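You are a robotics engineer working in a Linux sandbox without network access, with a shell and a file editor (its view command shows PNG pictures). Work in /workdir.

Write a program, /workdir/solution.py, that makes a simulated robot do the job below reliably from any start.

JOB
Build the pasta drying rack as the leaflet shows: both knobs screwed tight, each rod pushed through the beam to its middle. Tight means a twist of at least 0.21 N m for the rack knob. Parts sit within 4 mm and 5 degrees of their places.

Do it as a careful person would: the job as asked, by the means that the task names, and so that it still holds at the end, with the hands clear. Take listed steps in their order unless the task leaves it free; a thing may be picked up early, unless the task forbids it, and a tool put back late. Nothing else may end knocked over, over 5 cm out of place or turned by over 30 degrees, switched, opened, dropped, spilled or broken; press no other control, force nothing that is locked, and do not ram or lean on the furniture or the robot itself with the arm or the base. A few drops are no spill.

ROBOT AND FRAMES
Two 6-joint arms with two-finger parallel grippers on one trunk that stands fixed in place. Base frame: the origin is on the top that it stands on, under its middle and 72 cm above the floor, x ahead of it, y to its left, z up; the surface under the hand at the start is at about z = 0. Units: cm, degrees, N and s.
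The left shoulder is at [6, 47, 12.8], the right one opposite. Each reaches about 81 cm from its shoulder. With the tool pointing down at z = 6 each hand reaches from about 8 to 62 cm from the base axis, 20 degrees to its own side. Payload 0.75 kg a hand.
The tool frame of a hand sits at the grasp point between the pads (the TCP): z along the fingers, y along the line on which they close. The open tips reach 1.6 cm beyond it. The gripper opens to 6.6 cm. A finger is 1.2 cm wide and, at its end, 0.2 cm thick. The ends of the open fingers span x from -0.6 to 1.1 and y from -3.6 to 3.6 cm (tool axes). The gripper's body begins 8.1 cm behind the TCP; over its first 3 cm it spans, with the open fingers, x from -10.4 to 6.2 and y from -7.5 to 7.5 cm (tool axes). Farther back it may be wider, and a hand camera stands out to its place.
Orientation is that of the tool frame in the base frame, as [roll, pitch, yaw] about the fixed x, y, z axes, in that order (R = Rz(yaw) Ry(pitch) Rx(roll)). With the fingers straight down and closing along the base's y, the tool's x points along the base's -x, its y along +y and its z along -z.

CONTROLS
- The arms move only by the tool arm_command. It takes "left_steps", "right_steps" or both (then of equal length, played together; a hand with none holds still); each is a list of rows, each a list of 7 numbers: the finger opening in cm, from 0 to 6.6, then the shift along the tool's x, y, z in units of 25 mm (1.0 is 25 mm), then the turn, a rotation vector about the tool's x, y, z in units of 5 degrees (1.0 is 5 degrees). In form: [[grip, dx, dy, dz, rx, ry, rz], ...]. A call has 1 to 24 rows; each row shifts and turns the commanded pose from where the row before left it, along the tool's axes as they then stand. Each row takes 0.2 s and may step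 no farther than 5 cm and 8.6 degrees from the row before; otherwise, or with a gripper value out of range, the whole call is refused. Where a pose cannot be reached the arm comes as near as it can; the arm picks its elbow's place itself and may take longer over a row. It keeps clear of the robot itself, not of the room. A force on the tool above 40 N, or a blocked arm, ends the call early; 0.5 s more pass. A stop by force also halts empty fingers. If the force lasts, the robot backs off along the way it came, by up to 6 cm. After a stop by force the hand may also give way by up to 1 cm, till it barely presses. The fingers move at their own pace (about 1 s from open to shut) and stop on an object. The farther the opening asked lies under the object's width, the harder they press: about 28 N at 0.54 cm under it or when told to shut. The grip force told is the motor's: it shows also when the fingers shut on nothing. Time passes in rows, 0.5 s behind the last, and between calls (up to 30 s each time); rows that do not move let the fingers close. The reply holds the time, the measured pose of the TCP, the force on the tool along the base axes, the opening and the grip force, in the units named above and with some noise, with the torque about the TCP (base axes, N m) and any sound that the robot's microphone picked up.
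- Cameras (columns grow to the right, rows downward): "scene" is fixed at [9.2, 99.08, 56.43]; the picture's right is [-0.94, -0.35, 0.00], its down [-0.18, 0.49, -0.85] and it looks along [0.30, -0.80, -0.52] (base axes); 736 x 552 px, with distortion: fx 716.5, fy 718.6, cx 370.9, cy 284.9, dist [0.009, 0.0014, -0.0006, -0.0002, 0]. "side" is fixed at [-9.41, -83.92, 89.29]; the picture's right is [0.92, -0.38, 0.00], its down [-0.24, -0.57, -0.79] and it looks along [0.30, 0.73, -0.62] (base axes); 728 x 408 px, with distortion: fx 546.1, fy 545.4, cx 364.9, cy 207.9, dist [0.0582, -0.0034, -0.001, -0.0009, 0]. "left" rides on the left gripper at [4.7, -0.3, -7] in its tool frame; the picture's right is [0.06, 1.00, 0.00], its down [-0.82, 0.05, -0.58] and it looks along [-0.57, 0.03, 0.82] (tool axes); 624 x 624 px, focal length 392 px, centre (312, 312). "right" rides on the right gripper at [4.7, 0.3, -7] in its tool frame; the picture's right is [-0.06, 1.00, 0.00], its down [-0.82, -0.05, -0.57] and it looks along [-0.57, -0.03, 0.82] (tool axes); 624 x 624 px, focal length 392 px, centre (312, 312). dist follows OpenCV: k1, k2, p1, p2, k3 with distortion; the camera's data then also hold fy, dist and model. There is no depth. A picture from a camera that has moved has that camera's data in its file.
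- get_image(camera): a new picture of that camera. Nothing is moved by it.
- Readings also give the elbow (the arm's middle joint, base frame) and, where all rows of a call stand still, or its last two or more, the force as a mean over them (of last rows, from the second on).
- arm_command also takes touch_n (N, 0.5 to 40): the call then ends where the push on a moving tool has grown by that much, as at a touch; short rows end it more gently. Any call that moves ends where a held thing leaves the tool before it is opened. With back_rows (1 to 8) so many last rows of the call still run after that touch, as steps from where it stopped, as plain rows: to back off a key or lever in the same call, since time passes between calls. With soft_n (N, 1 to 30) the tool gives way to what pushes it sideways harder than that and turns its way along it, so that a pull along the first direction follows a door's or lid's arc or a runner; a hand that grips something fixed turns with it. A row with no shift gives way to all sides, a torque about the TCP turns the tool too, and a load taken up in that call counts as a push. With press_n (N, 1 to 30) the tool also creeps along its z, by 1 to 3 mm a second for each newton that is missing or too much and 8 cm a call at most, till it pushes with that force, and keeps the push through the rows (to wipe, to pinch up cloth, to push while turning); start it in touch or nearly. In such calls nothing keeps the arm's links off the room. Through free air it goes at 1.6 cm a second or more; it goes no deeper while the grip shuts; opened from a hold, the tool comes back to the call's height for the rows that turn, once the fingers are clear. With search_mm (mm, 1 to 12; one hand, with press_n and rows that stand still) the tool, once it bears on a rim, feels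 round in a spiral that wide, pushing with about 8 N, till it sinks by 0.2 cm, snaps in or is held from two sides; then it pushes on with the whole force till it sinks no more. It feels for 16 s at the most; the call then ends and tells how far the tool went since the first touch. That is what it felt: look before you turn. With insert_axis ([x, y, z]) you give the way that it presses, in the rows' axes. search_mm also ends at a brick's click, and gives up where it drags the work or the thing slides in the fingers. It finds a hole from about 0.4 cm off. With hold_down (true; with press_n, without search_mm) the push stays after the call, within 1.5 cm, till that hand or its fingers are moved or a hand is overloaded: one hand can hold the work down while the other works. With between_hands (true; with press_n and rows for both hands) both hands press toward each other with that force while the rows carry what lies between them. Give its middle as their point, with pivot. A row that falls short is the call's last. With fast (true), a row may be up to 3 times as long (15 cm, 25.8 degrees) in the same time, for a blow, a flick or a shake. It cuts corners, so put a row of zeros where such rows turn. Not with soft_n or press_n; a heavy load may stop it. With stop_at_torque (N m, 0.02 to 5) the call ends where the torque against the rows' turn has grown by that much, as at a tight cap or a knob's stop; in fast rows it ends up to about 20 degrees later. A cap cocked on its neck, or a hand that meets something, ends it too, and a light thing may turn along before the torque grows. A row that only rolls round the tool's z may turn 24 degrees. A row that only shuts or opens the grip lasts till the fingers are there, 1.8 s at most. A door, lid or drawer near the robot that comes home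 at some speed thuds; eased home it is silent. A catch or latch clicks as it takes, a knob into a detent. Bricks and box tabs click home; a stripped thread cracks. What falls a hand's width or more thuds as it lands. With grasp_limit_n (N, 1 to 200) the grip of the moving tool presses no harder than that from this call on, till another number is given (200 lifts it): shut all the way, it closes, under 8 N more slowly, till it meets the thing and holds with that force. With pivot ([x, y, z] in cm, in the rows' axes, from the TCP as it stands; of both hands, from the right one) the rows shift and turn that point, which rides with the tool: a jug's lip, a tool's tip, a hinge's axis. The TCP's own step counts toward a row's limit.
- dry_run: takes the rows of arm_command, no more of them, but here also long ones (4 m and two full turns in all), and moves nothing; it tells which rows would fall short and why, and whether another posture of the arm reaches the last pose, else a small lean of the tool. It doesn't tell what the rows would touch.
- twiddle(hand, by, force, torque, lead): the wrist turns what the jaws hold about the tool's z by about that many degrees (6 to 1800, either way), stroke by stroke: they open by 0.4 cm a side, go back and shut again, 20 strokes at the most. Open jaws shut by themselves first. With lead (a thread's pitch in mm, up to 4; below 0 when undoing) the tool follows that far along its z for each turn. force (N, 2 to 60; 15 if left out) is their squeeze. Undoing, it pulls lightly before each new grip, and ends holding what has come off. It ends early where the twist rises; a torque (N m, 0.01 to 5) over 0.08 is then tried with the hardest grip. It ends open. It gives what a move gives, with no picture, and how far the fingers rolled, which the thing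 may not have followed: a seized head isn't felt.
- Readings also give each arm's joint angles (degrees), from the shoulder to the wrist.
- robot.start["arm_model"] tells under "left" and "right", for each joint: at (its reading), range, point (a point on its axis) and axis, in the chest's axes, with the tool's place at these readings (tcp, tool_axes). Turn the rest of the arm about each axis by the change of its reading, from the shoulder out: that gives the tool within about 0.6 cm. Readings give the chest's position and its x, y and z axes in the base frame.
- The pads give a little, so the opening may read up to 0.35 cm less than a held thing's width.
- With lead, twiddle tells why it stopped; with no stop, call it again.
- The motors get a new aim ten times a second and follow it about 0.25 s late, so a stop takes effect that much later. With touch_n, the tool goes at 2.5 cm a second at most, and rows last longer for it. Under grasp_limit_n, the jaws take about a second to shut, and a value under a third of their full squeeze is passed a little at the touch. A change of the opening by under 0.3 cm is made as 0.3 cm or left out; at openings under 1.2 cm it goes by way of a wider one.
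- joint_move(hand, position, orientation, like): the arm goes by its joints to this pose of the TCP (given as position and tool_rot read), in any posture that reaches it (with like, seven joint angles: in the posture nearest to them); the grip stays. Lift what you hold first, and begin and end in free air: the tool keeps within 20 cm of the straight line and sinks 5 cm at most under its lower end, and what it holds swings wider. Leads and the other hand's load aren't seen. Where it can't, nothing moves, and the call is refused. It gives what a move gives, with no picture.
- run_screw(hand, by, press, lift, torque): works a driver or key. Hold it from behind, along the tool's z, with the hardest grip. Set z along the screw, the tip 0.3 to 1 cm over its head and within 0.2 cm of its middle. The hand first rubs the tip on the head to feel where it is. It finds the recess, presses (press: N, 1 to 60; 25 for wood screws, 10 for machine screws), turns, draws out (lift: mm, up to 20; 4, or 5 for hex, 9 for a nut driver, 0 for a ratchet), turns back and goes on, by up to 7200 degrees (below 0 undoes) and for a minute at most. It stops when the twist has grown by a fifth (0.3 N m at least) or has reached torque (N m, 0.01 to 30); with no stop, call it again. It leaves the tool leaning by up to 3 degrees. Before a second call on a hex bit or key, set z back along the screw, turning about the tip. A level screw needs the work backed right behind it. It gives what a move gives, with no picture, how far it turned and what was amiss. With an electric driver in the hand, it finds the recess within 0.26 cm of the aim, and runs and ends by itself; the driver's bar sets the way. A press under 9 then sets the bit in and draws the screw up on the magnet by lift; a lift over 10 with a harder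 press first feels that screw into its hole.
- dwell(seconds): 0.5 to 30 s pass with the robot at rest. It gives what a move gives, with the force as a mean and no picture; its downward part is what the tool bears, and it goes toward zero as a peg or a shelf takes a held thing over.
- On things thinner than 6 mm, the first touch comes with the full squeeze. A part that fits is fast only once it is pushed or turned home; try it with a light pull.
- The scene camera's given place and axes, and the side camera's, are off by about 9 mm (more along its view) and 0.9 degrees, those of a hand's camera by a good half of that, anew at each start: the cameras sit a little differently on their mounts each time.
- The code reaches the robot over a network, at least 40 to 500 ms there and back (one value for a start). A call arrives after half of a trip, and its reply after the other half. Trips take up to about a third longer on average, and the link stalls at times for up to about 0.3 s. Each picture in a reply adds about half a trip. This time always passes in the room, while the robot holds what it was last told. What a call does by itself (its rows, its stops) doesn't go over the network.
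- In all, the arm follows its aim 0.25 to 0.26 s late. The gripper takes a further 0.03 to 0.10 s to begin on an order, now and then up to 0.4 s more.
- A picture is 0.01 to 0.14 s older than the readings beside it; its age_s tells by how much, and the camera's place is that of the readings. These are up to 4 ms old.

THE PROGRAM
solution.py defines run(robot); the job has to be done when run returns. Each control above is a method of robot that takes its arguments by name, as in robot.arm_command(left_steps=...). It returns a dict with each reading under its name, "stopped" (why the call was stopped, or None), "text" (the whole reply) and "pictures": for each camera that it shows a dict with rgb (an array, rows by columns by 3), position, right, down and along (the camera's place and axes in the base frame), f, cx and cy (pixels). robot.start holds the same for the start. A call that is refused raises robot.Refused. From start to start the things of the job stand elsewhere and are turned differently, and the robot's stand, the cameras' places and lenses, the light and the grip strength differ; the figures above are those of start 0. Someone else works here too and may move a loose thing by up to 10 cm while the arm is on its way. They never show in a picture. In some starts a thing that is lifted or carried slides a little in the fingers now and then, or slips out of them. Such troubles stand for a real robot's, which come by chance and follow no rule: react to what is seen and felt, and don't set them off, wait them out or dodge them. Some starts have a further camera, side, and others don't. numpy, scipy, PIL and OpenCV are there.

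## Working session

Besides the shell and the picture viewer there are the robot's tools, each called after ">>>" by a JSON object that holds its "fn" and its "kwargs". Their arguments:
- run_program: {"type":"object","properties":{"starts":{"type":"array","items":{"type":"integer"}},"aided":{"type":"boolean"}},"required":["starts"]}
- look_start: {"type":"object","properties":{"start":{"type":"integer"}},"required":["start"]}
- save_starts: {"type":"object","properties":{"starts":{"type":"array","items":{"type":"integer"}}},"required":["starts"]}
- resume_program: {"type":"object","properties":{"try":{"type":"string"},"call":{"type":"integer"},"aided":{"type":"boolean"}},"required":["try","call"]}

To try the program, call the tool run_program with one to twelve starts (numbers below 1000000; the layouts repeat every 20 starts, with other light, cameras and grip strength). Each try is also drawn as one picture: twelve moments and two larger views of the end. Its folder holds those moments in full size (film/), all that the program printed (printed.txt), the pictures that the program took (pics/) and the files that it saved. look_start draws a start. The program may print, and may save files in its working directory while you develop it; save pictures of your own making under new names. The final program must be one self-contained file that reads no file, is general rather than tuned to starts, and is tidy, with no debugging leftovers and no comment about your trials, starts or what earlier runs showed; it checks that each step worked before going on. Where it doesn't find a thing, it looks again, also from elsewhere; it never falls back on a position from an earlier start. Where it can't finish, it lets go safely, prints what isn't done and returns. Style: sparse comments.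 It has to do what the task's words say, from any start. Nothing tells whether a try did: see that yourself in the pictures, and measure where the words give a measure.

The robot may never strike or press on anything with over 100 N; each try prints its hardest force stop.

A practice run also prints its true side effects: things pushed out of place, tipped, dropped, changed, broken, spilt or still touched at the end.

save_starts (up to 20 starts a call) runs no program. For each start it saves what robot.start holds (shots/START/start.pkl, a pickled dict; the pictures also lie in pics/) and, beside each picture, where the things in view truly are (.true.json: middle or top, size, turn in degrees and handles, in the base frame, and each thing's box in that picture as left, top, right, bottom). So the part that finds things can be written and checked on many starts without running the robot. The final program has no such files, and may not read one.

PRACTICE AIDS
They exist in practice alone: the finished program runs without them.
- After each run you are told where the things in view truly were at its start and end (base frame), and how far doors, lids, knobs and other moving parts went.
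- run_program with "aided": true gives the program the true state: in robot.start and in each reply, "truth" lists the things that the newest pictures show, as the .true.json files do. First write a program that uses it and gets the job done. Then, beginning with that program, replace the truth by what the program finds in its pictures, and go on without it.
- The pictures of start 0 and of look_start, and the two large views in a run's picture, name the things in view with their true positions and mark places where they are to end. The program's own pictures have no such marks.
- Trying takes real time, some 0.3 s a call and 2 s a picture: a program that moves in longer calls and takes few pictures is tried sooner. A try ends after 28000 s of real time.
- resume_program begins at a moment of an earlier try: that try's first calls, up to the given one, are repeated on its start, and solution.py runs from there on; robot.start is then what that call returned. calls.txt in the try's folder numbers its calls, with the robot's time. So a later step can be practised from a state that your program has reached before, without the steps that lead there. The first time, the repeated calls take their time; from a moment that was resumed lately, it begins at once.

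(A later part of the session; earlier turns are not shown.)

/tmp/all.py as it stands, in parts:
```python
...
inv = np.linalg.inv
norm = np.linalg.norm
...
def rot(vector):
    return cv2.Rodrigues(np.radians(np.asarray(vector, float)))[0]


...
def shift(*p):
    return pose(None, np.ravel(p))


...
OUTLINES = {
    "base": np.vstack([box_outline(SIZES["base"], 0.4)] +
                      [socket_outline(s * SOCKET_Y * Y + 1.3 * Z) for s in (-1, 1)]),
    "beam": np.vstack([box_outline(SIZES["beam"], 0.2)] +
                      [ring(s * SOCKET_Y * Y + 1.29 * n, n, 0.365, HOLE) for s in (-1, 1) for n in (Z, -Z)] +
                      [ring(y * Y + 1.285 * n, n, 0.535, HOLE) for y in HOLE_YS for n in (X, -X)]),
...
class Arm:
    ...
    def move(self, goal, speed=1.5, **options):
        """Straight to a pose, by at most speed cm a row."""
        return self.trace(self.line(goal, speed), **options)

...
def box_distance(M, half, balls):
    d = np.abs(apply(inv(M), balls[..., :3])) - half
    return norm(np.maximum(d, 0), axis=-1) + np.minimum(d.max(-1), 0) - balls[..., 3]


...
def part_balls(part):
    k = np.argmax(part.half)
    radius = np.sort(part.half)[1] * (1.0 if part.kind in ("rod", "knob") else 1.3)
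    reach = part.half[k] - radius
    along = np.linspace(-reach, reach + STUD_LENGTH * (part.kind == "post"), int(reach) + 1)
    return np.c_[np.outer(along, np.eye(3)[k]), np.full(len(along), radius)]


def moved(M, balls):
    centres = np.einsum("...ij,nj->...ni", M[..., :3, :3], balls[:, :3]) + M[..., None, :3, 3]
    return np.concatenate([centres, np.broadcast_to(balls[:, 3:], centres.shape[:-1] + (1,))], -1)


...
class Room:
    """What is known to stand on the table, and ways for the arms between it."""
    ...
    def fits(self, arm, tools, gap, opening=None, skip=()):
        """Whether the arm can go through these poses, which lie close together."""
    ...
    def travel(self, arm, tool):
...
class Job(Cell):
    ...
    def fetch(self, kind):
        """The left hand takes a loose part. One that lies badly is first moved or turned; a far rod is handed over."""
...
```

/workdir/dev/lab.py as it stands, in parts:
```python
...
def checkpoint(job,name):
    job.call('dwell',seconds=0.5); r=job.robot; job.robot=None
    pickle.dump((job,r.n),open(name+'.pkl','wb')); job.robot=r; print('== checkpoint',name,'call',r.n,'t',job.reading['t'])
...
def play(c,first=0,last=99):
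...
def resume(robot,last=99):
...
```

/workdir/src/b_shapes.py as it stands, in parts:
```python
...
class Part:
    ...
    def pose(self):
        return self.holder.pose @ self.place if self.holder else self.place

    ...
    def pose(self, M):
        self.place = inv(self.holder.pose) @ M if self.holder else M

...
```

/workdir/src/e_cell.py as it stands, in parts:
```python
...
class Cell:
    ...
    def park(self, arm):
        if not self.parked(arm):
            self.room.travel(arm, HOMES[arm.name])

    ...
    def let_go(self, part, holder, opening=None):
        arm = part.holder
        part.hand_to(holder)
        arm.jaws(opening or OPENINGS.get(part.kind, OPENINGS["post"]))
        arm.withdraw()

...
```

```bash
cd /workdir; cat src/d_arm.py src/d_planning.py
```

```text
# Arms

SAG = np.array([0, 0.58, 0.45, 1.4, 0.6, 0])


class Arm:
    """One arm. Its poses are true ones: the readings corrected by the joints' biases, found by calibration."""

    def __init__(self, cell, name):
        self.cell, self.name = cell, name
        start = cell.reading
        model, picture = start["arm_model"][name], start["pictures"][name]
        self.used = [0, 1, 3, 4, 5, 6]
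        shoulder, elbow, wrist = np.array(model["point"])[[1, 3, 5]]
        self.shoulder = shoulder + start["chest position"]
        self.lengths = norm([elbow - shoulder, wrist - elbow, model["tcp"] - wrist], axis=1)
        self.signs = np.array([model["axis"][0][2], 1, 1] * 2).round()
        self.signs[5] = self.signs[0]
        self.limits = np.array(model["range"])[self.used]
        upper = rot(-Z * self.signs[0] * model["at"][0]) @ (elbow - shoulder)
        self.crook = np.degrees(np.arctan2(upper[0], upper[2])) - model["at"][1]
        self.bias, self.offset, self.calibrated, self.casts = np.zeros(6), np.zeros(3), False, []
        self.refresh()
        self.grip, self.command, self.adrift, self.blocked = min(6.6, self.width), self.tool, True, False
        axes = square(np.column_stack([picture["right"], picture["down"], picture["along"]]))
        self.mount = self.given_mount = inv(self.tool) @ pose(axes, picture["position"])
        # A joint comes to rest off its aim by its sag, less its frictional play along the way it moved.
        # Both grow with the weight on it; lag holds what is left of the two, learnt from each move.
        self.lag = np.tile([0, 0.17], (6, 1))
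        self.lag_doubt = np.tile(np.diag([0.3, 0.1]) ** 2, (6, 1, 1))

    def refresh(self):
        """Takes in the readings; joint angles and tool pose together are finer than either."""
        read = {key: self.cell.reading[f"{self.name}_{key}"]
                for key in ("joint angles", "tool_rot", "position", "width", "force", "wrist_torque")}
        q = np.array(read["joint angles"])[self.used] * self.signs
        told = pose(Rotation.from_euler("xyz", read["tool_rot"], degrees=True).as_matrix(), read["position"])
        misses = np.array([untwist(M) for M in inv(told) @ self.tool_at(q + np.eye(7, 6, -1) * 0.1, 0)]) * np.repeat([4, 1], 3)
        slopes = (misses[1:] - misses[0]) / 0.1
        self.read_joints = q - np.linalg.solve(slopes @ slopes.T + np.eye(6), slopes @ misses[0])
        self.joints = self.read_joints + self.bias
        self.tool = self.tool_at(self.joints)
        self.width, self.force, self.torque = read["width"], norm(read["force"]), self.tool[:3, 2] @ read["wrist_torque"]

    @property
    def pose(self):
        return self.tool

    def links(self, q, offset=None):
        """Elbow, wrist and tool pose, for one posture or an array of them."""
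        q = np.moveaxis(np.asarray(q, float), -1, 0)
        plane = spin(2, q[0])
        elbow = self.shoulder + (self.offset if offset is None else offset)
        elbow = elbow + self.lengths[0] * (plane @ spin(1, q[1] + self.crook))[..., 2]
        fore = plane @ spin(1, q[1] + q[2])
        wrist = elbow + self.lengths[1] * fore[..., 2]
        tool = np.zeros(wrist.shape[:-1] + (4, 4))
        tool[..., :3, :3] = fore @ spin(2, q[3]) @ spin(1, q[4]) @ spin(2, q[5])
        tool[..., :3, 3] = wrist + self.lengths[2] * tool[..., :3, 2]
        tool[..., 3, 3] = 1
        return elbow, wrist, tool

    def tool_at(self, q, offset=None):
        return self.links(q, offset)[2]

    def posture(self, tool, slack=0):
        """The joint angles for a tool pose, elbow up and wrist bent; None where it is out of reach."""
        upper, fore, hand = self.lengths
        wrist = tool[:3, 3] - hand * tool[:3, 2] - self.shoulder - self.offset
        far = norm(wrist)
        if not 12 < far < upper + fore - 0.02:
            return None
        lean = angle(Z, wrist) - np.degrees(np.arccos((upper ** 2 + far ** 2 - fore ** 2) / (2 * upper * far)))
        bend = 180 - np.degrees(np.arccos((upper ** 2 + fore ** 2 - far ** 2) / (2 * upper * fore)))
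        R = (spin(2, heading(wrist)) @ spin(1, lean + bend)).T @ tool[:3, :3]
        q = np.array([heading(wrist), lean - self.crook, bend + self.crook,
                      heading(R[:, 2]), angle(Z, R[:, 2]), heading([-R[2, 0], R[2, 1]])])
        return q if self.slack(q) > slack else None

    def slack(self, q):
        """Degrees to spare before a joint limit, a straight or folded arm, or a wrist over the shoulder."""
        outreach = self.lengths[:2] @ np.sin(np.radians([q[1] + self.crook, q[1] + q[2]]))
        q = q - self.bias
        return min(np.min(q - self.limits[:, 0]) - 3, np.min(self.limits[:, 1] - q) - 3,
                   q[4] - 14, q[2] - self.crook - 12, 157 - q[2], 2 * outreach - 10)

    def burden(self, q):
        """The arm's weight on each joint, in units of a 30 cm lever."""
        elbow, _, tool = self.links(q[..., None, :] + np.eye(7, 6, -1))
        height = (tool @ [0, 0, -10, 1])[..., 2] + elbow[..., 2] / 2
        return np.degrees(height[..., :1] - height[..., 1:]) / 30

    def look(self):
        picture = self.cell.picture(self.name)
        if len(self.casts) < 9:
            self.casts.append(colour_cast(picture["rgb"]))
        return View(self, picture)

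    def send(self, rows, **options):
        for first in range(0, len(rows), 24):
            steps, began = np.round(rows[first:first + 24], 5), self.cell.reading["t"]
            reply = self.cell.call("arm_command", **{self.name + "_steps": steps.tolist()}, **options)
            for row in steps:
                self.command = self.command @ twist(row[1:] * np.repeat([2.5, 5], 3))
            measured = self.tool_at(self.read_joints, 0)
            cut_short = reply["t"] - began < 0.2 * len(steps) + 0.35 or norm((measured - self.command)[:3, 3]) > 6
            self.blocked = bool(reply["stopped"]) or self.force > 24
            if reply["stopped"] or cut_short:
                note("  stop", self.name, cut_short, reply["t"] - began, len(steps), (measured - self.command)[:3, 3])
                self.command, self.adrift = measured, True
            self.cell.check_hold(self)
            if self.blocked or cut_short:
                return True
        return False

    def anchor(self, lift=0):
        """Rows count from the commanded pose, which a stop leaves unknown: this sets it anew."""
        aim = shift(lift * Z) @ self.tool_at(self.read_joints - SAG * self.burden(self.joints), 0)
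        with contextlib.suppress(self.cell.robot.Refused):
            self.cell.call("joint_move", hand=self.name, position=aim[:3, 3].tolist(),
                           orientation=Rotation.from_matrix(aim[:3, :3]).as_euler("xyz", degrees=True).tolist(),
                           like=self.cell.reading[self.name + "_joint angles"])
            self.command, self.adrift, self.lag[:, 0] = aim, False, 0
        note("  anchor", self.name, not self.adrift, untwist(inv(aim) @ self.tool_at(self.read_joints, 0)))

    def drive(self, path, free=True, rest=0):
        """Through these postures, one a row, with the joints' sag and play allowed for."""
        before, burden = self.joints, self.burden(path)
        way = np.tanh(np.diff([before, *path], axis=0) * len(path) / 0.04)
        sag, play = SAG * burden, 0.3 * np.abs(burden)
        aims = path - self.bias - sag - self.lag[:, 0] + way * (play + self.lag[:, 1])
        rows, last = [], self.command
        for goal in self.tool_at(aims, 0):
            x = untwist(inv(last) @ goal)
            count = int(max(norm(x[:3]) / 4.9, norm(x[3:]) / 8.5)) + 1
            for after in [blend(last, goal, (k + 1) / count) for k in range(count)]:
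                rows.append([self.grip, *untwist(inv(last) @ after) / np.repeat([2.5, 5], 3)])
                last = after
        stopped = self.send(rows + [[self.grip] + [0] * 6] * rest)
        self.lag_doubt += np.diag(np.square([0.04, 0.01] + np.array([0.01, 0.002]) * min(np.abs(self.joints - before).max(), 25)))
        if free and not stopped:
            went = self.joints - ([before] * 5 + list(path))[-6]
            ways = np.where(np.abs(went) > 0.05, np.sign(went), way[-1].round())
            self.learn_lag(self.read_joints - aims[-1] - sag[-1] + ways * play[-1], ways)
        return stopped

    def learn_lag(self, offsets, ways):
        for j in np.flatnonzero(ways):
            slope, doubt = np.array([1, -ways[j]]), self.lag_doubt[j]
            gain = doubt @ slope / (slope @ doubt @ slope + 0.08 ** 2)
            self.lag[j] += gain * np.clip(offsets[j] - slope @ self.lag[j], -1, 1)
            doubt -= np.outer(gain, slope @ doubt)
        self.lag[:, 1] = np.clip(self.lag[:, 1], 0, 0.6)
        self.adrift |= np.abs(self.lag[:, 0]).max() > 1.2

    def line(self, goal, speed):
        x = untwist(inv(self.tool) @ goal)
        count = int(max(norm(x[:3]) / speed, norm(x[3:]) / (3 * speed))) + 1
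        return [blend(self.tool, goal, (k + 1) / count) for k in range(count)]

    def trace(self, tools, free=True, rest=0):
        """Through these poses. A way meant to be free is taken back if something blocks it."""
        path = [self.posture(tool, -7) for tool in tools]
        if any(q is None for q in path) or np.abs(np.diff([self.joints] + path, axis=0)).max() > 60:
            raise Trouble(f"the {self.name} arm cannot reach {tools[-1][:3, 3].round()}")
        before = self.joints
        blocked = self.drive(np.array(path), free, rest)
        if blocked and free:
            note("  blocked", self.force, untwist(inv(tools[-1]) @ self.tool))
            self.drive(np.linspace(self.joints, before, 6)[1:], False)
            raise Trouble(f"something blocks the {self.name} hand")
        return blocked

    def move(self, goal, speed=1.5, **options):
        """Straight to a pose, by at most speed cm a row."""
        return self.trace(self.line(goal, speed), **options)

    def withdraw(self):
        """Back along the fingers, as far as the reach allows."""
        tools = list(itertools.takewhile(lambda tool: self.posture(tool, -3) is not None, self.line(self.tool @ shift(-5 * Z), 0.9)))
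        if tools:
            self.trace(tools, False)

    def follow(self, path):
        """Along straight lines in joint space."""
        postures = []
        for a, b in zip([self.joints] + path, path):
            ends = self.tool_at(np.linspace(a, b, 9))
            count = int(max(np.abs(b - a).max() / 6, norm(np.diff(ends[:, :3, 3], axis=0), axis=1).sum() / 3)) + 2
            s = np.arange(1, count + 1) / count
            postures += list(a + np.outer(s - 0.1 * np.sin(2 * np.pi * s), b - a))
        return self.drive(np.array(postures))

    def settle(self, goal, point=(0, 0, 0), within=0.08, tries=6):
        """Nudges the hand till a point of the tool's frame is where it would be at the goal."""
        for _ in range(tries):
            if norm(apply(goal, point) - apply(self.tool, point)) < within and norm(untwist(inv(goal) @ self.tool)[3:]) < 0.5:
                return True
            self.trace(self.line(goal, 0.5), rest=2)
        return False

    def roll(self, degrees, step, rest=0, **options):
        count = int(np.ceil(abs(degrees) / step))
        return self.send([[self.grip, 0, 0, 0, 0, 0, degrees / count / 5]] * count + [[self.grip] + [0] * 6] * rest, **options)

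    def jaws(self, opening, squeeze=200):
        if opening != self.grip:
            self.grip = opening
            self.send([[opening, 0, 0, 0, 0, 0, 0]], grasp_limit_n=squeeze)
            self.lag_doubt[:, 0, 0] += 0.1 ** 2


def calibrate(arms, sightings, base):
    """Joint biases, camera mounts and the base's place, from where the cameras stood relative to the base."""
    start = base.pose
    spreads = np.r_[20, 20, 40, ([1, 0.6, 0.6, 3, 3, 4] + [0.5, 0.5, 0.8, 0.6, 0.6, 0.6] + [0.1] * 3) * len(arms)]

    def unpack(x):
        return dict(zip(arms, x[3:].reshape(-1, 15))), start @ twist([x[0], x[1], 0, 0, 0, x[2]])

    def residuals(x):
        own, place = unpack(x)
        out = [x / spreads]
        for view, seen, whiten in sightings:
            a = own[view.arm]
            camera = view.arm.tool_at(view.joints + a[:6], a[12:]) @ view.arm.given_mount @ twist(a[6:12])
            out.append(whiten @ untwist(inv(place @ seen) @ camera))
        return np.concatenate(out)

    x = np.concatenate([np.zeros(3)] + [np.r_[arm.bias, untwist(inv(arm.given_mount) @ arm.mount), arm.offset] for arm in arms])
    for _ in range(6):
        r = residuals(x)
        misses = norm(r[len(x):].reshape(-1, 6), axis=1)
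        weight = np.r_[np.ones(len(x)), np.repeat(1 / np.hypot(1, misses / 4), 6)]
        slopes = np.array([residuals(x + step) - r for step in np.eye(len(x)) * 1e-3]).T / 1e-3
        x -= np.linalg.lstsq(slopes * weight[:, None], r * weight)[0]
    own, base.pose = unpack(x)
    for arm, a in own.items():
        arm.bias, arm.mount, arm.offset = a[:6], arm.given_mount @ twist(a[6:12]), a[12:]
        arm.refresh()
    return misses


# Keeping clear. Arms and loads are balls (x, y, z, radius); everything else is boxes.

FINGER_BALLS = np.array([[0.0, 0.1, 1.35, 0.25], [0.6, 0.1, 1.35, 0.25], [-0.2, 0.4, 0.3, 0.4], [0.7, 0.4, 0.3, 0.4],
                         [-0.5, 0.9, -1.3, 0.8], [0.7, 0.9, -1.3, 0.8], [-0.9, 1.6, -3.3, 1.3], [0.8, 1.6, -3.3, 1.3],
                         [-0.9, 2.0, -5.3, 1.5], [0.8, 2.0, -5.3, 1.5]])
HAND_BALLS = np.array([[0, y, -7.4, 1.9] for y in (-6, -3, 0, 3, 6)] +
                      [[0, 0, -10.5, 3.7], [0, 0, -14, 3.4], [0, 0, -17, 3.3],
                       [-8.2, 0, -11.6, 3.1], [-4.8, 0, -11.6, 2.2], [5.0, 0, -7.8, 1.6]])


def box_distance(M, half, balls):
    d = np.abs(apply(inv(M), balls[..., :3])) - half
    return norm(np.maximum(d, 0), axis=-1) + np.minimum(d.max(-1), 0) - balls[..., 3]


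def ball_distance(a, b):
    return (norm(a[..., :, None, :3] - b[..., None, :, :3], axis=-1) - a[..., :, None, 3] - b[..., None, :, 3]).min((-1, -2))


def part_balls(part):
    k = np.argmax(part.half)
    radius = np.sort(part.half)[1] * (1.0 if part.kind in ("rod", "knob") else 1.3)
    reach = part.half[k] - radius
    along = np.linspace(-reach, reach + STUD_LENGTH * (part.kind == "post"), int(reach) + 1)
    return np.c_[np.outer(along, np.eye(3)[k]), np.full(len(along), radius)]


def moved(M, balls):
    centres = np.einsum("...ij,nj->...ni", M[..., :3, :3], balls[:, :3]) + M[..., None, :3, 3]
    return np.concatenate([centres, np.broadcast_to(balls[:, 3:], centres.shape[:-1] + (1,))], -1)


def hand_balls(opening):
    finger = FINGER_BALLS + [0, opening / 2, 0, 0]
    return np.vstack([finger, finger * [1, -1, 1, 1], HAND_BALLS])


def link_balls(a, b):
    centres = a[..., None, :] + np.linspace(0, 1, 7)[:, None] * (b - a)[..., None, :]
    return np.concatenate([centres, np.full(centres.shape[:-1] + (1,), 3.4)], -1)


class Room:
    """What is known to stand on the table, and ways for the arms between it."""

    def __init__(self, arms):
        self.arms, self.parts, self.fixtures = arms, [], {}
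        self.random = np.random.default_rng(0)
        self.fixtures["mast"] = (shift(-2, 0, 30), np.array([6, 4.5, 30]))
        self.pedestals = [(shift(*arm.shoulder[:2], 0), np.array([10.2, 10.2, 8])) for arm in arms]
        self.set_bounds(47, 100, -18)
        self.feet = np.array([[*arm.shoulder[:2], z, 8.7] for arm in arms for z in (2, 6, 10)])

    def set_bounds(self, back, left, right):
        """The leaflet leans behind the parts, and other things stand to their right."""
        self.fixtures["leaflet"] = (pose(rot(-45 * Y), (back, left - 100, 0)) @ shift(-30 * Z), np.array([60, 100, 30]))
        self.fixtures["others"] = (shift(45, right - 40, 0), np.array([27, 40, 11]))

    def load(self, arm):
        return [part for part in self.parts if part.holder is arm]

    def balls(self, arm, q, opening=None, skip=()):
        elbow, wrist, tool = arm.links(q)
        hand = [hand_balls(arm.width if opening is None else opening)]
        hand += [moved(part.place, part_balls(part)) for part in self.load(arm) if part not in skip]
        upper, fore = link_balls(arm.shoulder + 0 * elbow, elbow), link_balls(elbow, wrist)
        # Both links are twice as wide near the elbow.
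        wide, axle = np.concatenate([upper[..., 3:-1, :], fore[..., :4, :]], -2), spin(2, np.asarray(q)[..., 0])[..., None, :, 1]
        sides = [wide + side * axle @ np.eye(3, 4) for side in (-2.7, 2.7)]
        return moved(tool, np.vstack(hand)), np.concatenate(sides + [fore[..., 4:, :]], -2), upper

    def clearance(self, arm, q, opening=None, skip=()):
        """The least gap around the arm and its load, for one posture or an array of them."""
        hand, fore, upper = self.balls(arm, q, opening, skip)
        body = np.concatenate([hand, fore], -2)
        boxes = [*self.pedestals, *self.fixtures.values()]
        boxes += [part.box for part in self.parts if part.holder not in self.arms and part not in skip]
        gaps = [box_distance(M, half, body).min(-1) for M, half in boxes]
        gaps += [ball_distance(hand, upper), ball_distance(hand, self.feet), (body[..., 2] - body[..., 3]).min(-1)]
        for other in self.arms:
            if other is not arm:
                gaps.append(ball_distance(body, np.vstack(self.balls(other, other.joints, None, skip))) - 1)
        return np.min(gaps, 0)

    def route(self, arm, goal, margin):
        """Postures that lead to the goal in straight legs with that margin, less near its ends; None if none are found."""
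        start = arm.joints
        ends = [(q, self.clearance(arm, q)) for q in (start, goal)]

        def clear(a, b):
            qs = np.linspace(a, b, int(np.abs(b - a).max() / 2) + 2)
            need = np.min([gap - 0.3 + 0.04 * margin * np.abs(qs - q).max(1) for q, gap in ends], 0)
            return np.all(self.clearance(arm, qs) > np.minimum(need, margin))

        if clear(start, goal):
            return [goal]
        trees, found = [[[start]], [[goal]]], []
        for k in range(900):
            spread = np.array([1, 1, 1, 1.5, 1.2, 1.5]) * min(10 + k / 5, 40) * self.random.uniform(0.3, 1.2)
            via = start + self.random.random() * (goal - start) + self.random.normal(size=6) * spread
            if arm.slack(via) < 3 or self.clearance(arm, via) < margin:
                continue
            legs = [next((path + [via] for path in sorted(tree, key=lambda p: norm(p[-1] - via) + 30 * len(p))[:3]
                          if clear(path[-1], via)), None) for tree in trees]
            if all(legs):
                found.append(legs[0] + legs[1][-2::-1])
                if len(found) == 5:
                    break
            else:
                for tree, leg in zip(trees, legs):
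                    tree += [leg] if leg else []
        return min(found, key=lambda path: norm(np.diff(path, axis=0), axis=1).sum())[1:] if found else None

    def fits(self, arm, tools, gap, opening=None, skip=()):
        """Whether the arm can go through these poses, which lie close together."""
        path = []
        for tool in tools:
            path.append(arm.posture(tool))
            if path[-1] is None or np.abs(path[-1] - path[-2:][0]).max() > 35:
                return False
        return self.clearance(arm, np.array(path), opening, skip).min() > gap

    def travel(self, arm, tool):
        goal = arm.posture(tool, -3)
        for lift in (0, 0, 5) if goal is not None else ():
            if arm.adrift and (lift or self.clearance(arm, arm.joints) > 1):
                arm.anchor(lift)
            path = next(filter(None, (self.route(arm, goal, margin) for margin in (2.5, 2, 1.5, 1))), None)
            if path is None:
                raise Trouble(f"no clear way for the {arm.name} arm")
            if not arm.follow(path) and norm((arm.tool - tool)[:3, 3]) < 2.5:
                return
            arm.adrift = True
            if arm.blocked:
                break
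        raise Trouble(f"the {arm.name} arm did not get to {tool[:3, 3].round()}")

    def viewpoints(self, arm, target, distance, direction, stray):
        """Postures, with their lines of sight, in which the camera sees the target past the fingers."""
        sight = rot(-17 * Y) @ Z
        for k in range(300):
            along = rot(self.random.normal(size=3) * stray * k / 580) @ unit(np.asarray(direction, float))
            R = rot(along * self.random.uniform(-180, 180)) @ swing(sight, along)
            q = arm.posture(pose(R, target - distance * along - R @ arm.mount[:3, 3]), 7)
            if q is not None:
                yield q, along

    def vantage(self, arm, points, distance, direction, stray=50):
        """A tool pose from which the camera looks about that way, with as many of the points in sight as can be."""
        points = np.reshape(points, (-1, 3))

        def cost(option):
            seen = apply(inv(arm.tool_at(option[0]) @ arm.mount), points)
            right, down = seen[:, :2].T / seen[:, 2]
            hidden = (np.maximum(np.abs(right), np.abs(down)) > 0.74) | (down > -0.27) & (np.abs(right) > 0.27)
            return angle(option[1], direction) + 0.06 * norm(option[0] - arm.joints) + 50 * hidden.mean()

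        for wider in (0, 15, 30):
            for q, _ in sorted(self.viewpoints(arm, points.mean(0), distance, direction, stray + wider), key=cost):
                if self.clearance(arm, q) > 3:
                    return arm.tool_at(q)
        raise Trouble(f"the {arm.name} camera finds no place to look from")
```

```bash
cd /workdir; cat > solution.py <<'EOF'
import sys,time; sys.path.insert(0,'/workdir/dev')
from lab import *
def run(robot):
    c,k=resume(robot)
    c.room.pedestals=Room(c.arms).pedestals
    for p in c.room.parts: p.outline=OUTLINES[p.kind]
    arm,room=c.left,c.room
    beam=c.fetch('beam')
    done=False
    for tip in (56,-56):
      for point in sorted(itertools.product(range(14, 50, 4), range(-8, 66, 4)), key=lambda point: norm(point - beam.pose[:2, 3])):
        for yaw in range(0,360,20):
            spot=pose(rot(yaw*Z)@rot(tip*Y),(*point,5.5)); tool=spot@inv(beam.place)
            balls=moved(shift(-4*Z)@spot,part_balls(beam))
            boxes=room.pedestals+[o.box for o in room.parts if o is not beam]+list(room.fixtures.values())
            if min(box_distance(*b,balls).min() for b in boxes)>2.5 and room.fits(arm,[shift(5*Z)@tool,tool,tool@shift(-3*Z)],0.3,5.0,[beam]):
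                done=True; break
        if done: break
      if done: break
    print('drop',done,spot[:3,3],yaw,tip)
    room.travel(arm,shift(5*Z)@tool); arm.move(tool,0.5)
    c.let_go(beam,None,5.0); c.park(arm)
    checkpoint(c,'c100')
    play(c,5,6)
EOF
grep checkpoint runs/052_start6[5-7]/printed.txt | grep c4
```

```text
runs/052_start65/printed.txt:== checkpoint c4 call 206 t 434.2
runs/052_start66/printed.txt:== checkpoint c4 call 269 t 519.4
runs/052_start67/printed.txt:== checkpoint c4 call 200 t 432.2
```

>>> {"fn": "resume_program", "kwargs": {"try": "runs/052_start65", "call": 206}}

```text
start 65: the program ran to its end; ended at 670 s after 107 calls; force stops 0; side effects: none; picture: runs/065_start65/film.png
truly, at the start (base frame, cm): drying rack base middle [31.9, 17.5, 1.3], turned -94.0 degrees; drilled beam middle [43.8, 16.1, 1.4], turned 84.0 degrees; rack post middle [43.7, 48.8, 1.1], turned -100.0 degrees; rack post middle [34.2, 37.5, 1.1], turned -90.0 degrees; drying rod middle [30.9, -5.4, 1.7], turned -93.0 degrees; drying rod middle [30.0, -9.3, 1.7], turned -93.0 degrees; drying rod middle [30.3, -13.4, 1.7], turned -93.0 degrees; drying rod middle [30.5, -17.4, 1.7], turned -93.0 degrees; drying rod middle [29.7, -21.3, 1.7], turned -93.0 degrees; drying rod middle [29.7, -25.3, 1.7], turned -93.0 degrees; drying rod middle [29.0, -29.3, 1.7], turned -93.0 degrees; rack knob middle [19.3, 8.9, 1.2], turned -29.0 degrees; rack knob middle [15.5, 21.3, 1.2], turned 102.0 degrees; rod rest middle [30.0, -17.4, 1.0], turned -93.0 degrees; press barrel middle [32.0, -39.5, 4.8], turned -90.0 degrees; bronze pasta die middle [23.5, -39.0, 0.8], turned 0.0 degrees
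truly, at the end (base frame, cm): drying rack base middle [32.3, 25.2, 1.3], turned -94.0 degrees; drilled beam middle [32.4, 25.2, 23.9], turned -94.0 degrees; rack post middle [31.4, 11.2, 13.5], turned 176.0 degrees; rack post middle [33.2, 39.1, 13.5], turned 176.0 degrees; drying rod middle [30.9, -5.4, 1.7], turned -93.0 degrees; drying rod middle [30.0, -9.3, 1.7], turned -93.0 degrees; drying rod middle [30.3, -13.4, 1.7], turned -93.0 degrees; drying rod middle [30.5, -17.4, 1.7], turned -93.0 degrees; drying rod middle [29.7, -21.3, 1.7], turned -93.0 degrees; drying rod middle [29.7, -25.3, 1.7], turned -93.0 degrees; drying rod middle [29.0, -29.3, 1.7], turned -93.0 degrees; rack knob middle [19.3, 8.9, 1.2], turned -29.0 degrees; rack knob middle [15.5, 21.3, 1.2], turned 102.0 degrees; press barrel middle [32.0, -39.5, 4.8], turned -90.0 degrees; rod rest middle [30.0, -17.4, 1.0], turned -93.0 degrees; bronze pasta die middle [23.5, -39.0, 0.8], turned 0.0 degrees
```

```bash
cd /workdir; cut -c1-200 runs/065_start65/printed.txt | head -70
```

```text
from /workdir/runs/052_start65/c4.pkl
f0   anchor left True [-0.2  -0.16  0.56 -1.01 -0.03 -0.36]
f0   top beam [168, 140] 0 1.0 [-0.   -0.    1.   43.89 16.36  1.39]
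f0   locate beam 1.0 156 [ 0.    0.   -0.01  0.   -0.   -0.  ] 0.07
f0   locate beam 0.99 116 [ 0.02 -0.06  0.    0.01  0.    0.01] 0.11
f0   grasp off [-0.08  0.15 -0.06 -0.44  0.    0.09] t 455.0
drop True [22.  32.   5.5] 180 56
== checkpoint c100 call 229 t 494.6
## the beam
f1   rack 0.92 283 [-0.    0.02 -0.05  0.02  0.07  0.14]
f2   inspect post -14.0 204 0.87 0.07 [ 0.05 -0.04  0.03  0.03  0.21 -0.12]
f3   rack 0.97 314 [-0.07 -0.04 -0.07 -0.   -0.   -0.01]
f4   inspect post 14.0 219 0.96 0.06 [ 0.03 -0.01  0.04  0.11  0.1  -0.4 ]
f8   top beam [25, 3] 0 0.35 [-0.    0.01  1.   22.89 31.86  5.58]
f12   top beam [469, 34] 0 0.98 [ 0.   -0.    1.   23.25 31.97  1.42]
f13   locate beam 0.98 441 [ 0. -0. -0. -0.  0.  0.] 0.05
f14   locate beam 1.0 115 [-0.02 -0.03  0.02 -0.02 -0.   -0.1 ] 0.08
f14   grasp off [ 0.08 -0.06 -0.06  0.41  0.25  0.12] t 562.8
f15   in hand beam 0.96 85 [ 0.    0.    0.01 -0.47  0.    0.07]
f15   put beam 2 [22.  32.   1.4] [0. 0. 1.] 0.3
f17   top beam [229, 180] 0 1.0 [ 0.   -0.    1.   21.86 31.98  1.4 ]
f18   locate beam 1.0 212 [-0. -0.  0.  0.  0. -0.] 0.06
f19   locate beam 1.0 117 [ 0.03 -0.07  0.02  0.02  0.   -0.  ] 0.11
f19   grasp off [ 0.04  0.04  0.02  0.02  0.02 -0.06] t 604.1
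f19   anchor right True [ 0.06 -0.    0.51  0.74  0.67 -0.08]
f20   watch [   0.17    0.02    0.52 -116.39 -116.38   20.42] [32.4  25.45  1.25 -0.03 -0.01 -3.48]
f21   watch [   0.2     0.02    0.51 -116.4  -116.44   20.4 ] [32.48 25.51  1.26 -0.05 -0.   -3.53]
f22   watch [   0.23    0.02    0.5  -116.39 -116.48   20.46] [32.48 25.51  1.31 -0.1  -0.   -3.58]
f22   beam off [ 0.1   0.14  2.5   0.25 -0.    0.02]
f23   rack 0.98 179 [-0.15 -0.04 -0.02 -0.01  0.13  0.11]
f25   inspect beam 0 417 0.95 0.04 [0.11 0.04 0.01 0.   0.01 0.03]
== checkpoint c5 call 313 t 669.7
ALL DONE
real 146 cpu 9 t 669.7 


                                                                                                                                                                                                        
```

View /workdir/runs/065_start65/film.png

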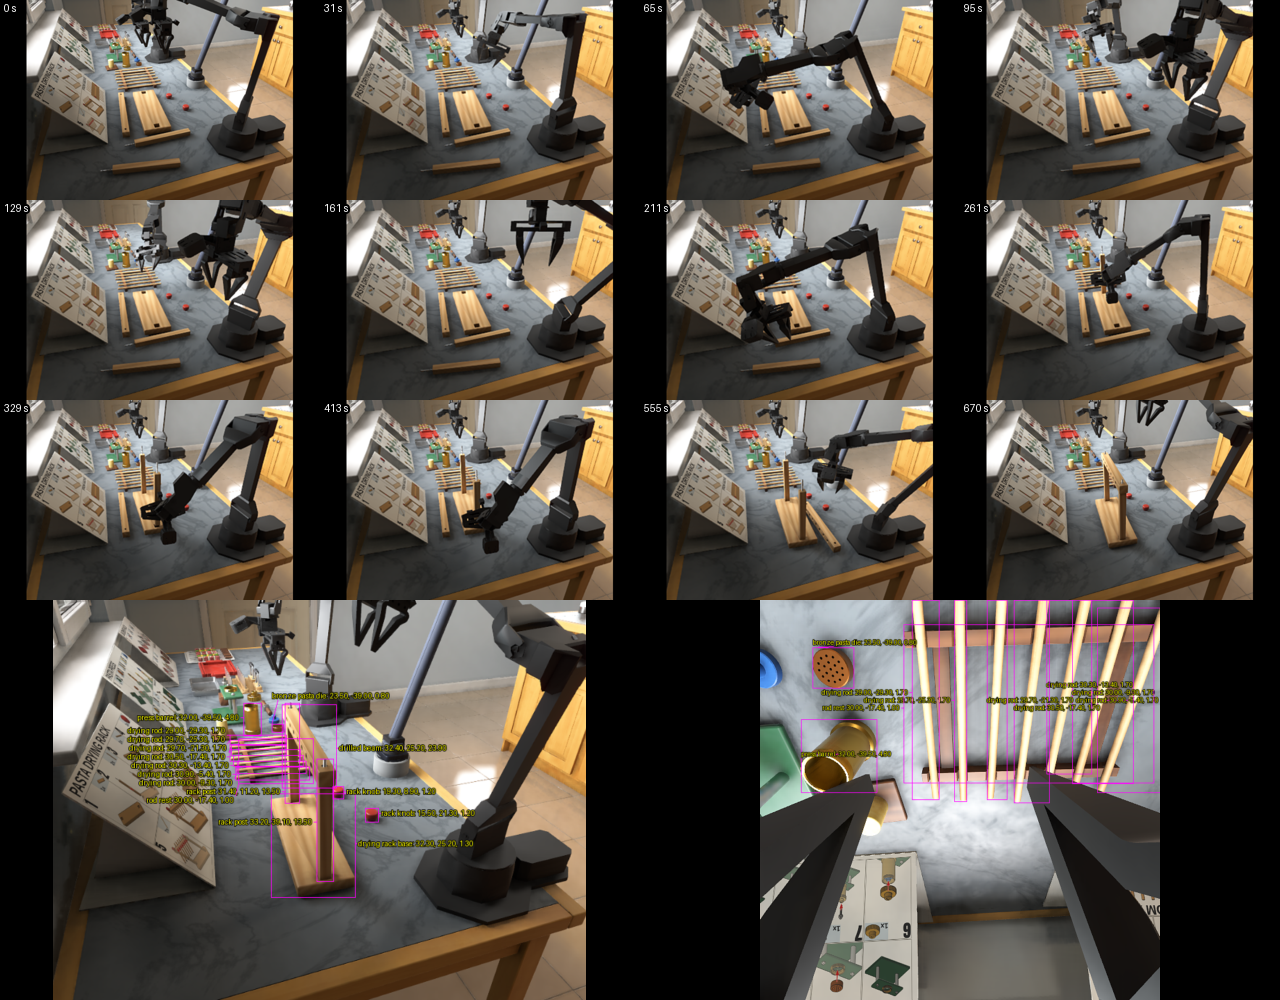

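```bash
cd /workdir; sed -i 's/for tip in (56,-56):/for tip in (70,-70,62,-62,55,-55):/; s/(\*point,5.5)/(*point,3.0)/; s/shift(-4\*Z)@spot/shift(-1*Z)@spot/; s/c.let_go(beam,None,5.0)/c.let_go(beam,None,3.6)/; s/0.3,5.0,\[beam\]/0.1,3.6,[beam]/' solution.py; cat solution.py
```

```text
import sys,time; sys.path.insert(0,'/workdir/dev')
from lab import *
def run(robot):
    c,k=resume(robot)
    c.room.pedestals=Room(c.arms).pedestals
    for p in c.room.parts: p.outline=OUTLINES[p.kind]
    arm,room=c.left,c.room
    beam=c.fetch('beam')
    done=False
    for tip in (70,-70,62,-62,55,-55):
      for point in sorted(itertools.product(range(14, 50, 4), range(-8, 66, 4)), key=lambda point: norm(point - beam.pose[:2, 3])):
        for yaw in range(0,360,20):
            spot=pose(rot(yaw*Z)@rot(tip*Y),(*point,3.0)); tool=spot@inv(beam.place)
            balls=moved(shift(-1*Z)@spot,part_balls(beam))
            boxes=room.pedestals+[o.box for o in room.parts if o is not beam]+list(room.fixtures.values())
            if min(box_distance(*b,balls).min() for b in boxes)>2.5 and room.fits(arm,[shift(5*Z)@tool,tool,tool@shift(-3*Z)],0.1,3.6,[beam]):
                done=True; break
        if done: break
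      if done: break
    print('drop',done,spot[:3,3],yaw,tip)
    room.travel(arm,shift(5*Z)@tool); arm.move(tool,0.5)
    c.let_go(beam,None,3.6); c.park(arm)
    checkpoint(c,'c100')
    play(c,5,6)
```

>>> {"fn": "resume_program", "kwargs": {"try": "runs/052_start65", "call": 206}}

```text
start 65: the program ran to its end; ended at 1304 s after 413 calls; force stops 0; side effects: none; picture: runs/066_start65/film.png
truly, at the start (base frame, cm): drying rack base middle [31.9, 17.5, 1.3], turned -94.0 degrees; drilled beam middle [43.8, 16.1, 1.4], turned 84.0 degrees; rack post middle [43.7, 48.8, 1.1], turned -100.0 degrees; rack post middle [34.2, 37.5, 1.1], turned -90.0 degrees; drying rod middle [30.9, -5.4, 1.7], turned -93.0 degrees; drying rod middle [30.0, -9.3, 1.7], turned -93.0 degrees; drying rod middle [30.3, -13.4, 1.7], turned -93.0 degrees; drying rod middle [30.5, -17.4, 1.7], turned -93.0 degrees; drying rod middle [29.7, -21.3, 1.7], turned -93.0 degrees; drying rod middle [29.7, -25.3, 1.7], turned -93.0 degrees; drying rod middle [29.0, -29.3, 1.7], turned -93.0 degrees; rack knob middle [19.3, 8.9, 1.2], turned -29.0 degrees; rack knob middle [15.5, 21.3, 1.2], turned 102.0 degrees; rod rest middle [30.0, -17.4, 1.0], turned -93.0 degrees; press barrel middle [32.0, -39.5, 4.8], turned -90.0 degrees; bronze pasta die middle [23.5, -39.0, 0.8], turned 0.0 degrees
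truly, at the end (base frame, cm): drying rack base middle [32.3, 25.2, 1.3], turned -94.0 degrees; drilled beam middle [24.7, 31.3, 1.4], turned -90.0 degrees; rack post middle [31.4, 11.2, 13.5], turned 176.0 degrees; rack post middle [33.2, 39.1, 13.5], turned 176.0 degrees; drying rod middle [30.9, -5.4, 1.7], turned -93.0 degrees; drying rod middle [30.0, -9.3, 1.7], turned -93.0 degrees; drying rod middle [30.3, -13.4, 1.7], turned -93.0 degrees; drying rod middle [30.5, -17.4, 1.7], turned -93.0 degrees; drying rod middle [29.7, -21.3, 1.7], turned -93.0 degrees; drying rod middle [29.7, -25.3, 1.7], turned -93.0 degrees; drying rod middle [29.0, -29.3, 1.7], turned -93.0 degrees; rack knob middle [19.3, 8.9, 1.2], turned -29.0 degrees; rack knob middle [15.5, 21.3, 1.2], turned 102.0 degrees; press barrel middle [32.0, -39.5, 4.8], turned -90.0 degrees; rod rest middle [30.0, -17.4, 1.0], turned -93.0 degrees; bronze pasta die middle [23.5, -39.0, 0.8], turned 0.0 degrees
```

```bash
cd /workdir; grep -v "found rod" runs/066_start65/printed.txt | cut -c1-200 | head -90
```

```text
from /workdir/runs/052_start65/c4.pkl
f0   anchor left True [-0.2  -0.16  0.56 -1.01 -0.03 -0.36]
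f0   top beam [168, 140] 0 1.0 [-0.   -0.    1.   43.89 16.36  1.39]
f0   locate beam 1.0 156 [-0.    0.   -0.01  0.   -0.    0.  ] 0.07
f0   locate beam 0.99 116 [ 0.02 -0.05  0.    0.02  0.    0.06] 0.11
f0   grasp off [ 0.08  0.11  0.03 -0.    0.01  0.02] t 454.9
drop True [22. 32.  3.] 180 55
== checkpoint c100 call 229 t 499.2
## the beam
f1   rack 0.83 260 [-0.    0.02 -0.06  0.01  0.05  0.1 ]
f2   inspect post -14.0 199 0.84 0.07 [ 0.06 -0.03  0.04  0.03  0.19 -0.19]
f2   anchor left True [ 0.33 -0.23  0.72 -1.27  0.11  0.46]
f3   rack 0.84 222 [-0.12 -0.02 -0.03 -0.   -0.02 -0.08]
f4   inspect post 14.0 220 0.96 0.06 [ 0.04 -0.    0.02  0.1   0.1  -0.37]
f8   top beam [31, 29] 0 0.4 [ 0.    0.01  1.   21.83 31.56  3.66]
f12   top beam [57, 26] 0 0.35 [ 0.    0.    1.   21.97 31.01  1.66]
f14   locate beam 0.35 153 [ 0.   -0.15 -0.    0.    0.   -0.01] 0.07
the beam: the beam is not where it was
f14   anchor right True [ 0.05 -0.01  0.51  0.74  0.66 -0.07]
f15   base 0.92 [ 0.04 -0.02 -0.01 -0.03  0.    0.12]
f18   found knob 0.98 [15.52 21.49  1.17]
f18   found knob 0.97 [19.4   9.04  1.16]
f21   found beam 0.99 [24.69 31.49  1.42]
f32   rack 0.94 202 [-0.01  0.06 -0.02 -0.01  0.01 -0.05]
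f34   inspect beam 0 60 0.18 0.13 [-0.12  0.03  1.15  0.09 -0.14 -0.56]
f35   rack 0.97 245 [ 0.08  0.02 -0.02  0.01  0.03  0.05]
f36   inspect post -14.0 219 0.94 0.07 [ 0.08 -0.04  0.01 -0.01  0.21 -0.44]
f37   rack 0.93 243 [-0.09 -0.06 -0.04  0.   -0.02 -0.09]
f38   inspect post 14.0 219 0.96 0.06 [ 0.05  0.    0.02  0.1   0.11 -0.37]
the beam: there is no beam that can be taken
f39   base 0.93 [ 0.03 -0.    0.   -0.01 -0.02  0.11]
f42   found knob 0.99 [19.39  9.06  1.13]
f42   found knob 0.98 [15.53 21.5   1.17]
f45   found beam 0.97 [24.71 31.49  1.41]
f55   rack 0.94 185 [-0.04  0.06 -0.04  0.01  0.04 -0.04]
f57   inspect beam 0 58 0.17 0.09 [ 0.32 -0.23 -0.48  0.89  0.04 -0.76]
f58   rack 0.97 241 [0.1  0.03 0.01 0.01 0.02 0.03]
f59   inspect post -14.0 214 0.92 0.07 [ 0.06 -0.04  0.02  0.01  0.22 -0.26]
f60   rack 0.97 224 [-0.12 -0.09 -0.05  0.02 -0.   -0.06]
f61   inspect post 14.0 217 0.96 0.06 [ 0.01  0.02  0.02  0.06  0.18 -0.39]
the beam: there is no beam that can be taken
f62   base 0.91 [ 0.07 -0.    0.01  0.   -0.    0.02]
f65   found knob 0.99 [15.55 21.5   1.19]
f65   found knob 0.98 [19.4   9.06  1.14]
f68   found beam 0.97 [24.72 31.5   1.42]
f78   rack 0.96 182 [ 0.01  0.05 -0.04 -0.01  0.06  0.02]
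f80   inspect beam 0 50 0.16 0.14 [ 0.27  0.01  1.12 -0.44 -0.04  0.71]
f81   rack 0.96 271 [ 0.04 -0.   -0.02 -0.03  0.   -0.01]
f82   inspect post -14.0 219 0.94 0.06 [ 0.06 -0.05  0.01  0.04  0.26 -0.44]
f83   rack 0.95 232 [-0.12 -0.06 -0.06  0.02 -0.03 -0.06]
f84   inspect post 14.0 218 0.96 0.06 [ 0.04  0.01  0.03  0.04  0.16 -0.26]
the beam: there is no beam that can be taken
f85   base 0.93 [ 0.05  0.03  0.02 -0.02  0.    0.1 ]
f87   found knob 0.99 [19.38  9.06  1.14]
f87   found knob 0.97 [15.53 21.51  1.18]
f90   found beam 0.97 [24.69 31.5   1.42]
f100   rack 0.96 178 [ 0.    0.07 -0.05  0.01  0.04 -0.03]
f102   inspect beam 0 59 0.17 0.11 [-0.07  0.12  1.22  0.12 -0.14 -0.43]
f103   rack 0.95 267 [ 0.01 -0.02 -0.01 -0.01 -0.    0.05]
f104   inspect post -14.0 215 0.92 0.07 [ 0.06 -0.04  0.01 -0.02  0.29 -0.2 ]
f105   rack 0.93 238 [-0.04 -0.04 -0.07  0.03 -0.02 -0.06]
f106   inspect post 14.0 218 0.96 0.06 [ 0.04  0.01  0.03  0.05  0.21 -0.42]
the beam: there is no beam that can be taken
f107   base 0.94 [ 0.02 -0.01  0.01 -0.03 -0.03  0.04]
f110   found knob 0.99 [15.55 21.48  1.19]
f110   found knob 0.98 [19.38  9.07  1.15]
f113   found beam 0.98 [24.71 31.5   1.42]
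f123   rack 0.91 209 [ 0.01  0.04 -0.04  0.01  0.02  0.02]
f125   inspect beam 0 51 0.15 0.11 [ 0.28 -0.23 -0.1  -0.57 -0.09  0.26]
f126   rack 0.96 218 [ 0.05  0.01 -0.   -0.01  0.   -0.06]
f127   inspect post -14.0 221 0.94 0.06 [ 0.07 -0.05  0.01  0.02  0.28 -0.36]
f128   rack 0.92 237 [-0.06 -0.05 -0.04 -0.01  0.   -0.01]
f129   inspect post 14.0 218 0.96 0.06 [-0.   -0.01  0.04  0.08  0.13 -0.4 ]
the beam: there is no beam that can be taken
f130   base 0.94 [ 0.01 -0.   -0.01 -0.03  0.01  0.  ]
f133   found knob 0.99 [19.38  9.07  1.14]
f133   found knob 0.98 [15.54 21.49  1.17]
f136   found beam 0.99 [24.7  31.49  1.41]
f146   rack 0.95 213 [ 0.    0.06 -0.04  0.01  0.04  0.  ]
f148   inspect beam 0 44 0.14 0.09 [ 0.21  0.02 -0.23 -0.64 -0.14  0.81]
f149   rack 0.98 221 [ 0.07 -0.01 -0.03  0.01  0.04  0.01]
f150   inspect post -14.0 206 0.88 0.07 [ 0.06 -0.02  0.02 -0.02  0.2  -0.4 ]
f151   rack 0.93 197 [-0.1  -0.07 -0.04 -0.02  0.05 -0.04]
f152   inspect post 14.0 217 0.95 0.06 [ 0.01  0.    0.03  0.1   0.1  -0.43]
the beam: there is no beam that can be taken
f153   base 0.92 [ 0.03  0.03  0.    0.02 -0.01  0.06]
f156   found knob 0.99 [15.54 21.51  1.18]
f156   found knob 0.99 [19.4   9.08  1.15]
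f159   found beam 0.98 [24.71 31.51  1.42]
f169   rack 0.94 176 [-0.01  0.04 -0.03  0.01  0.05 -0.05]
```

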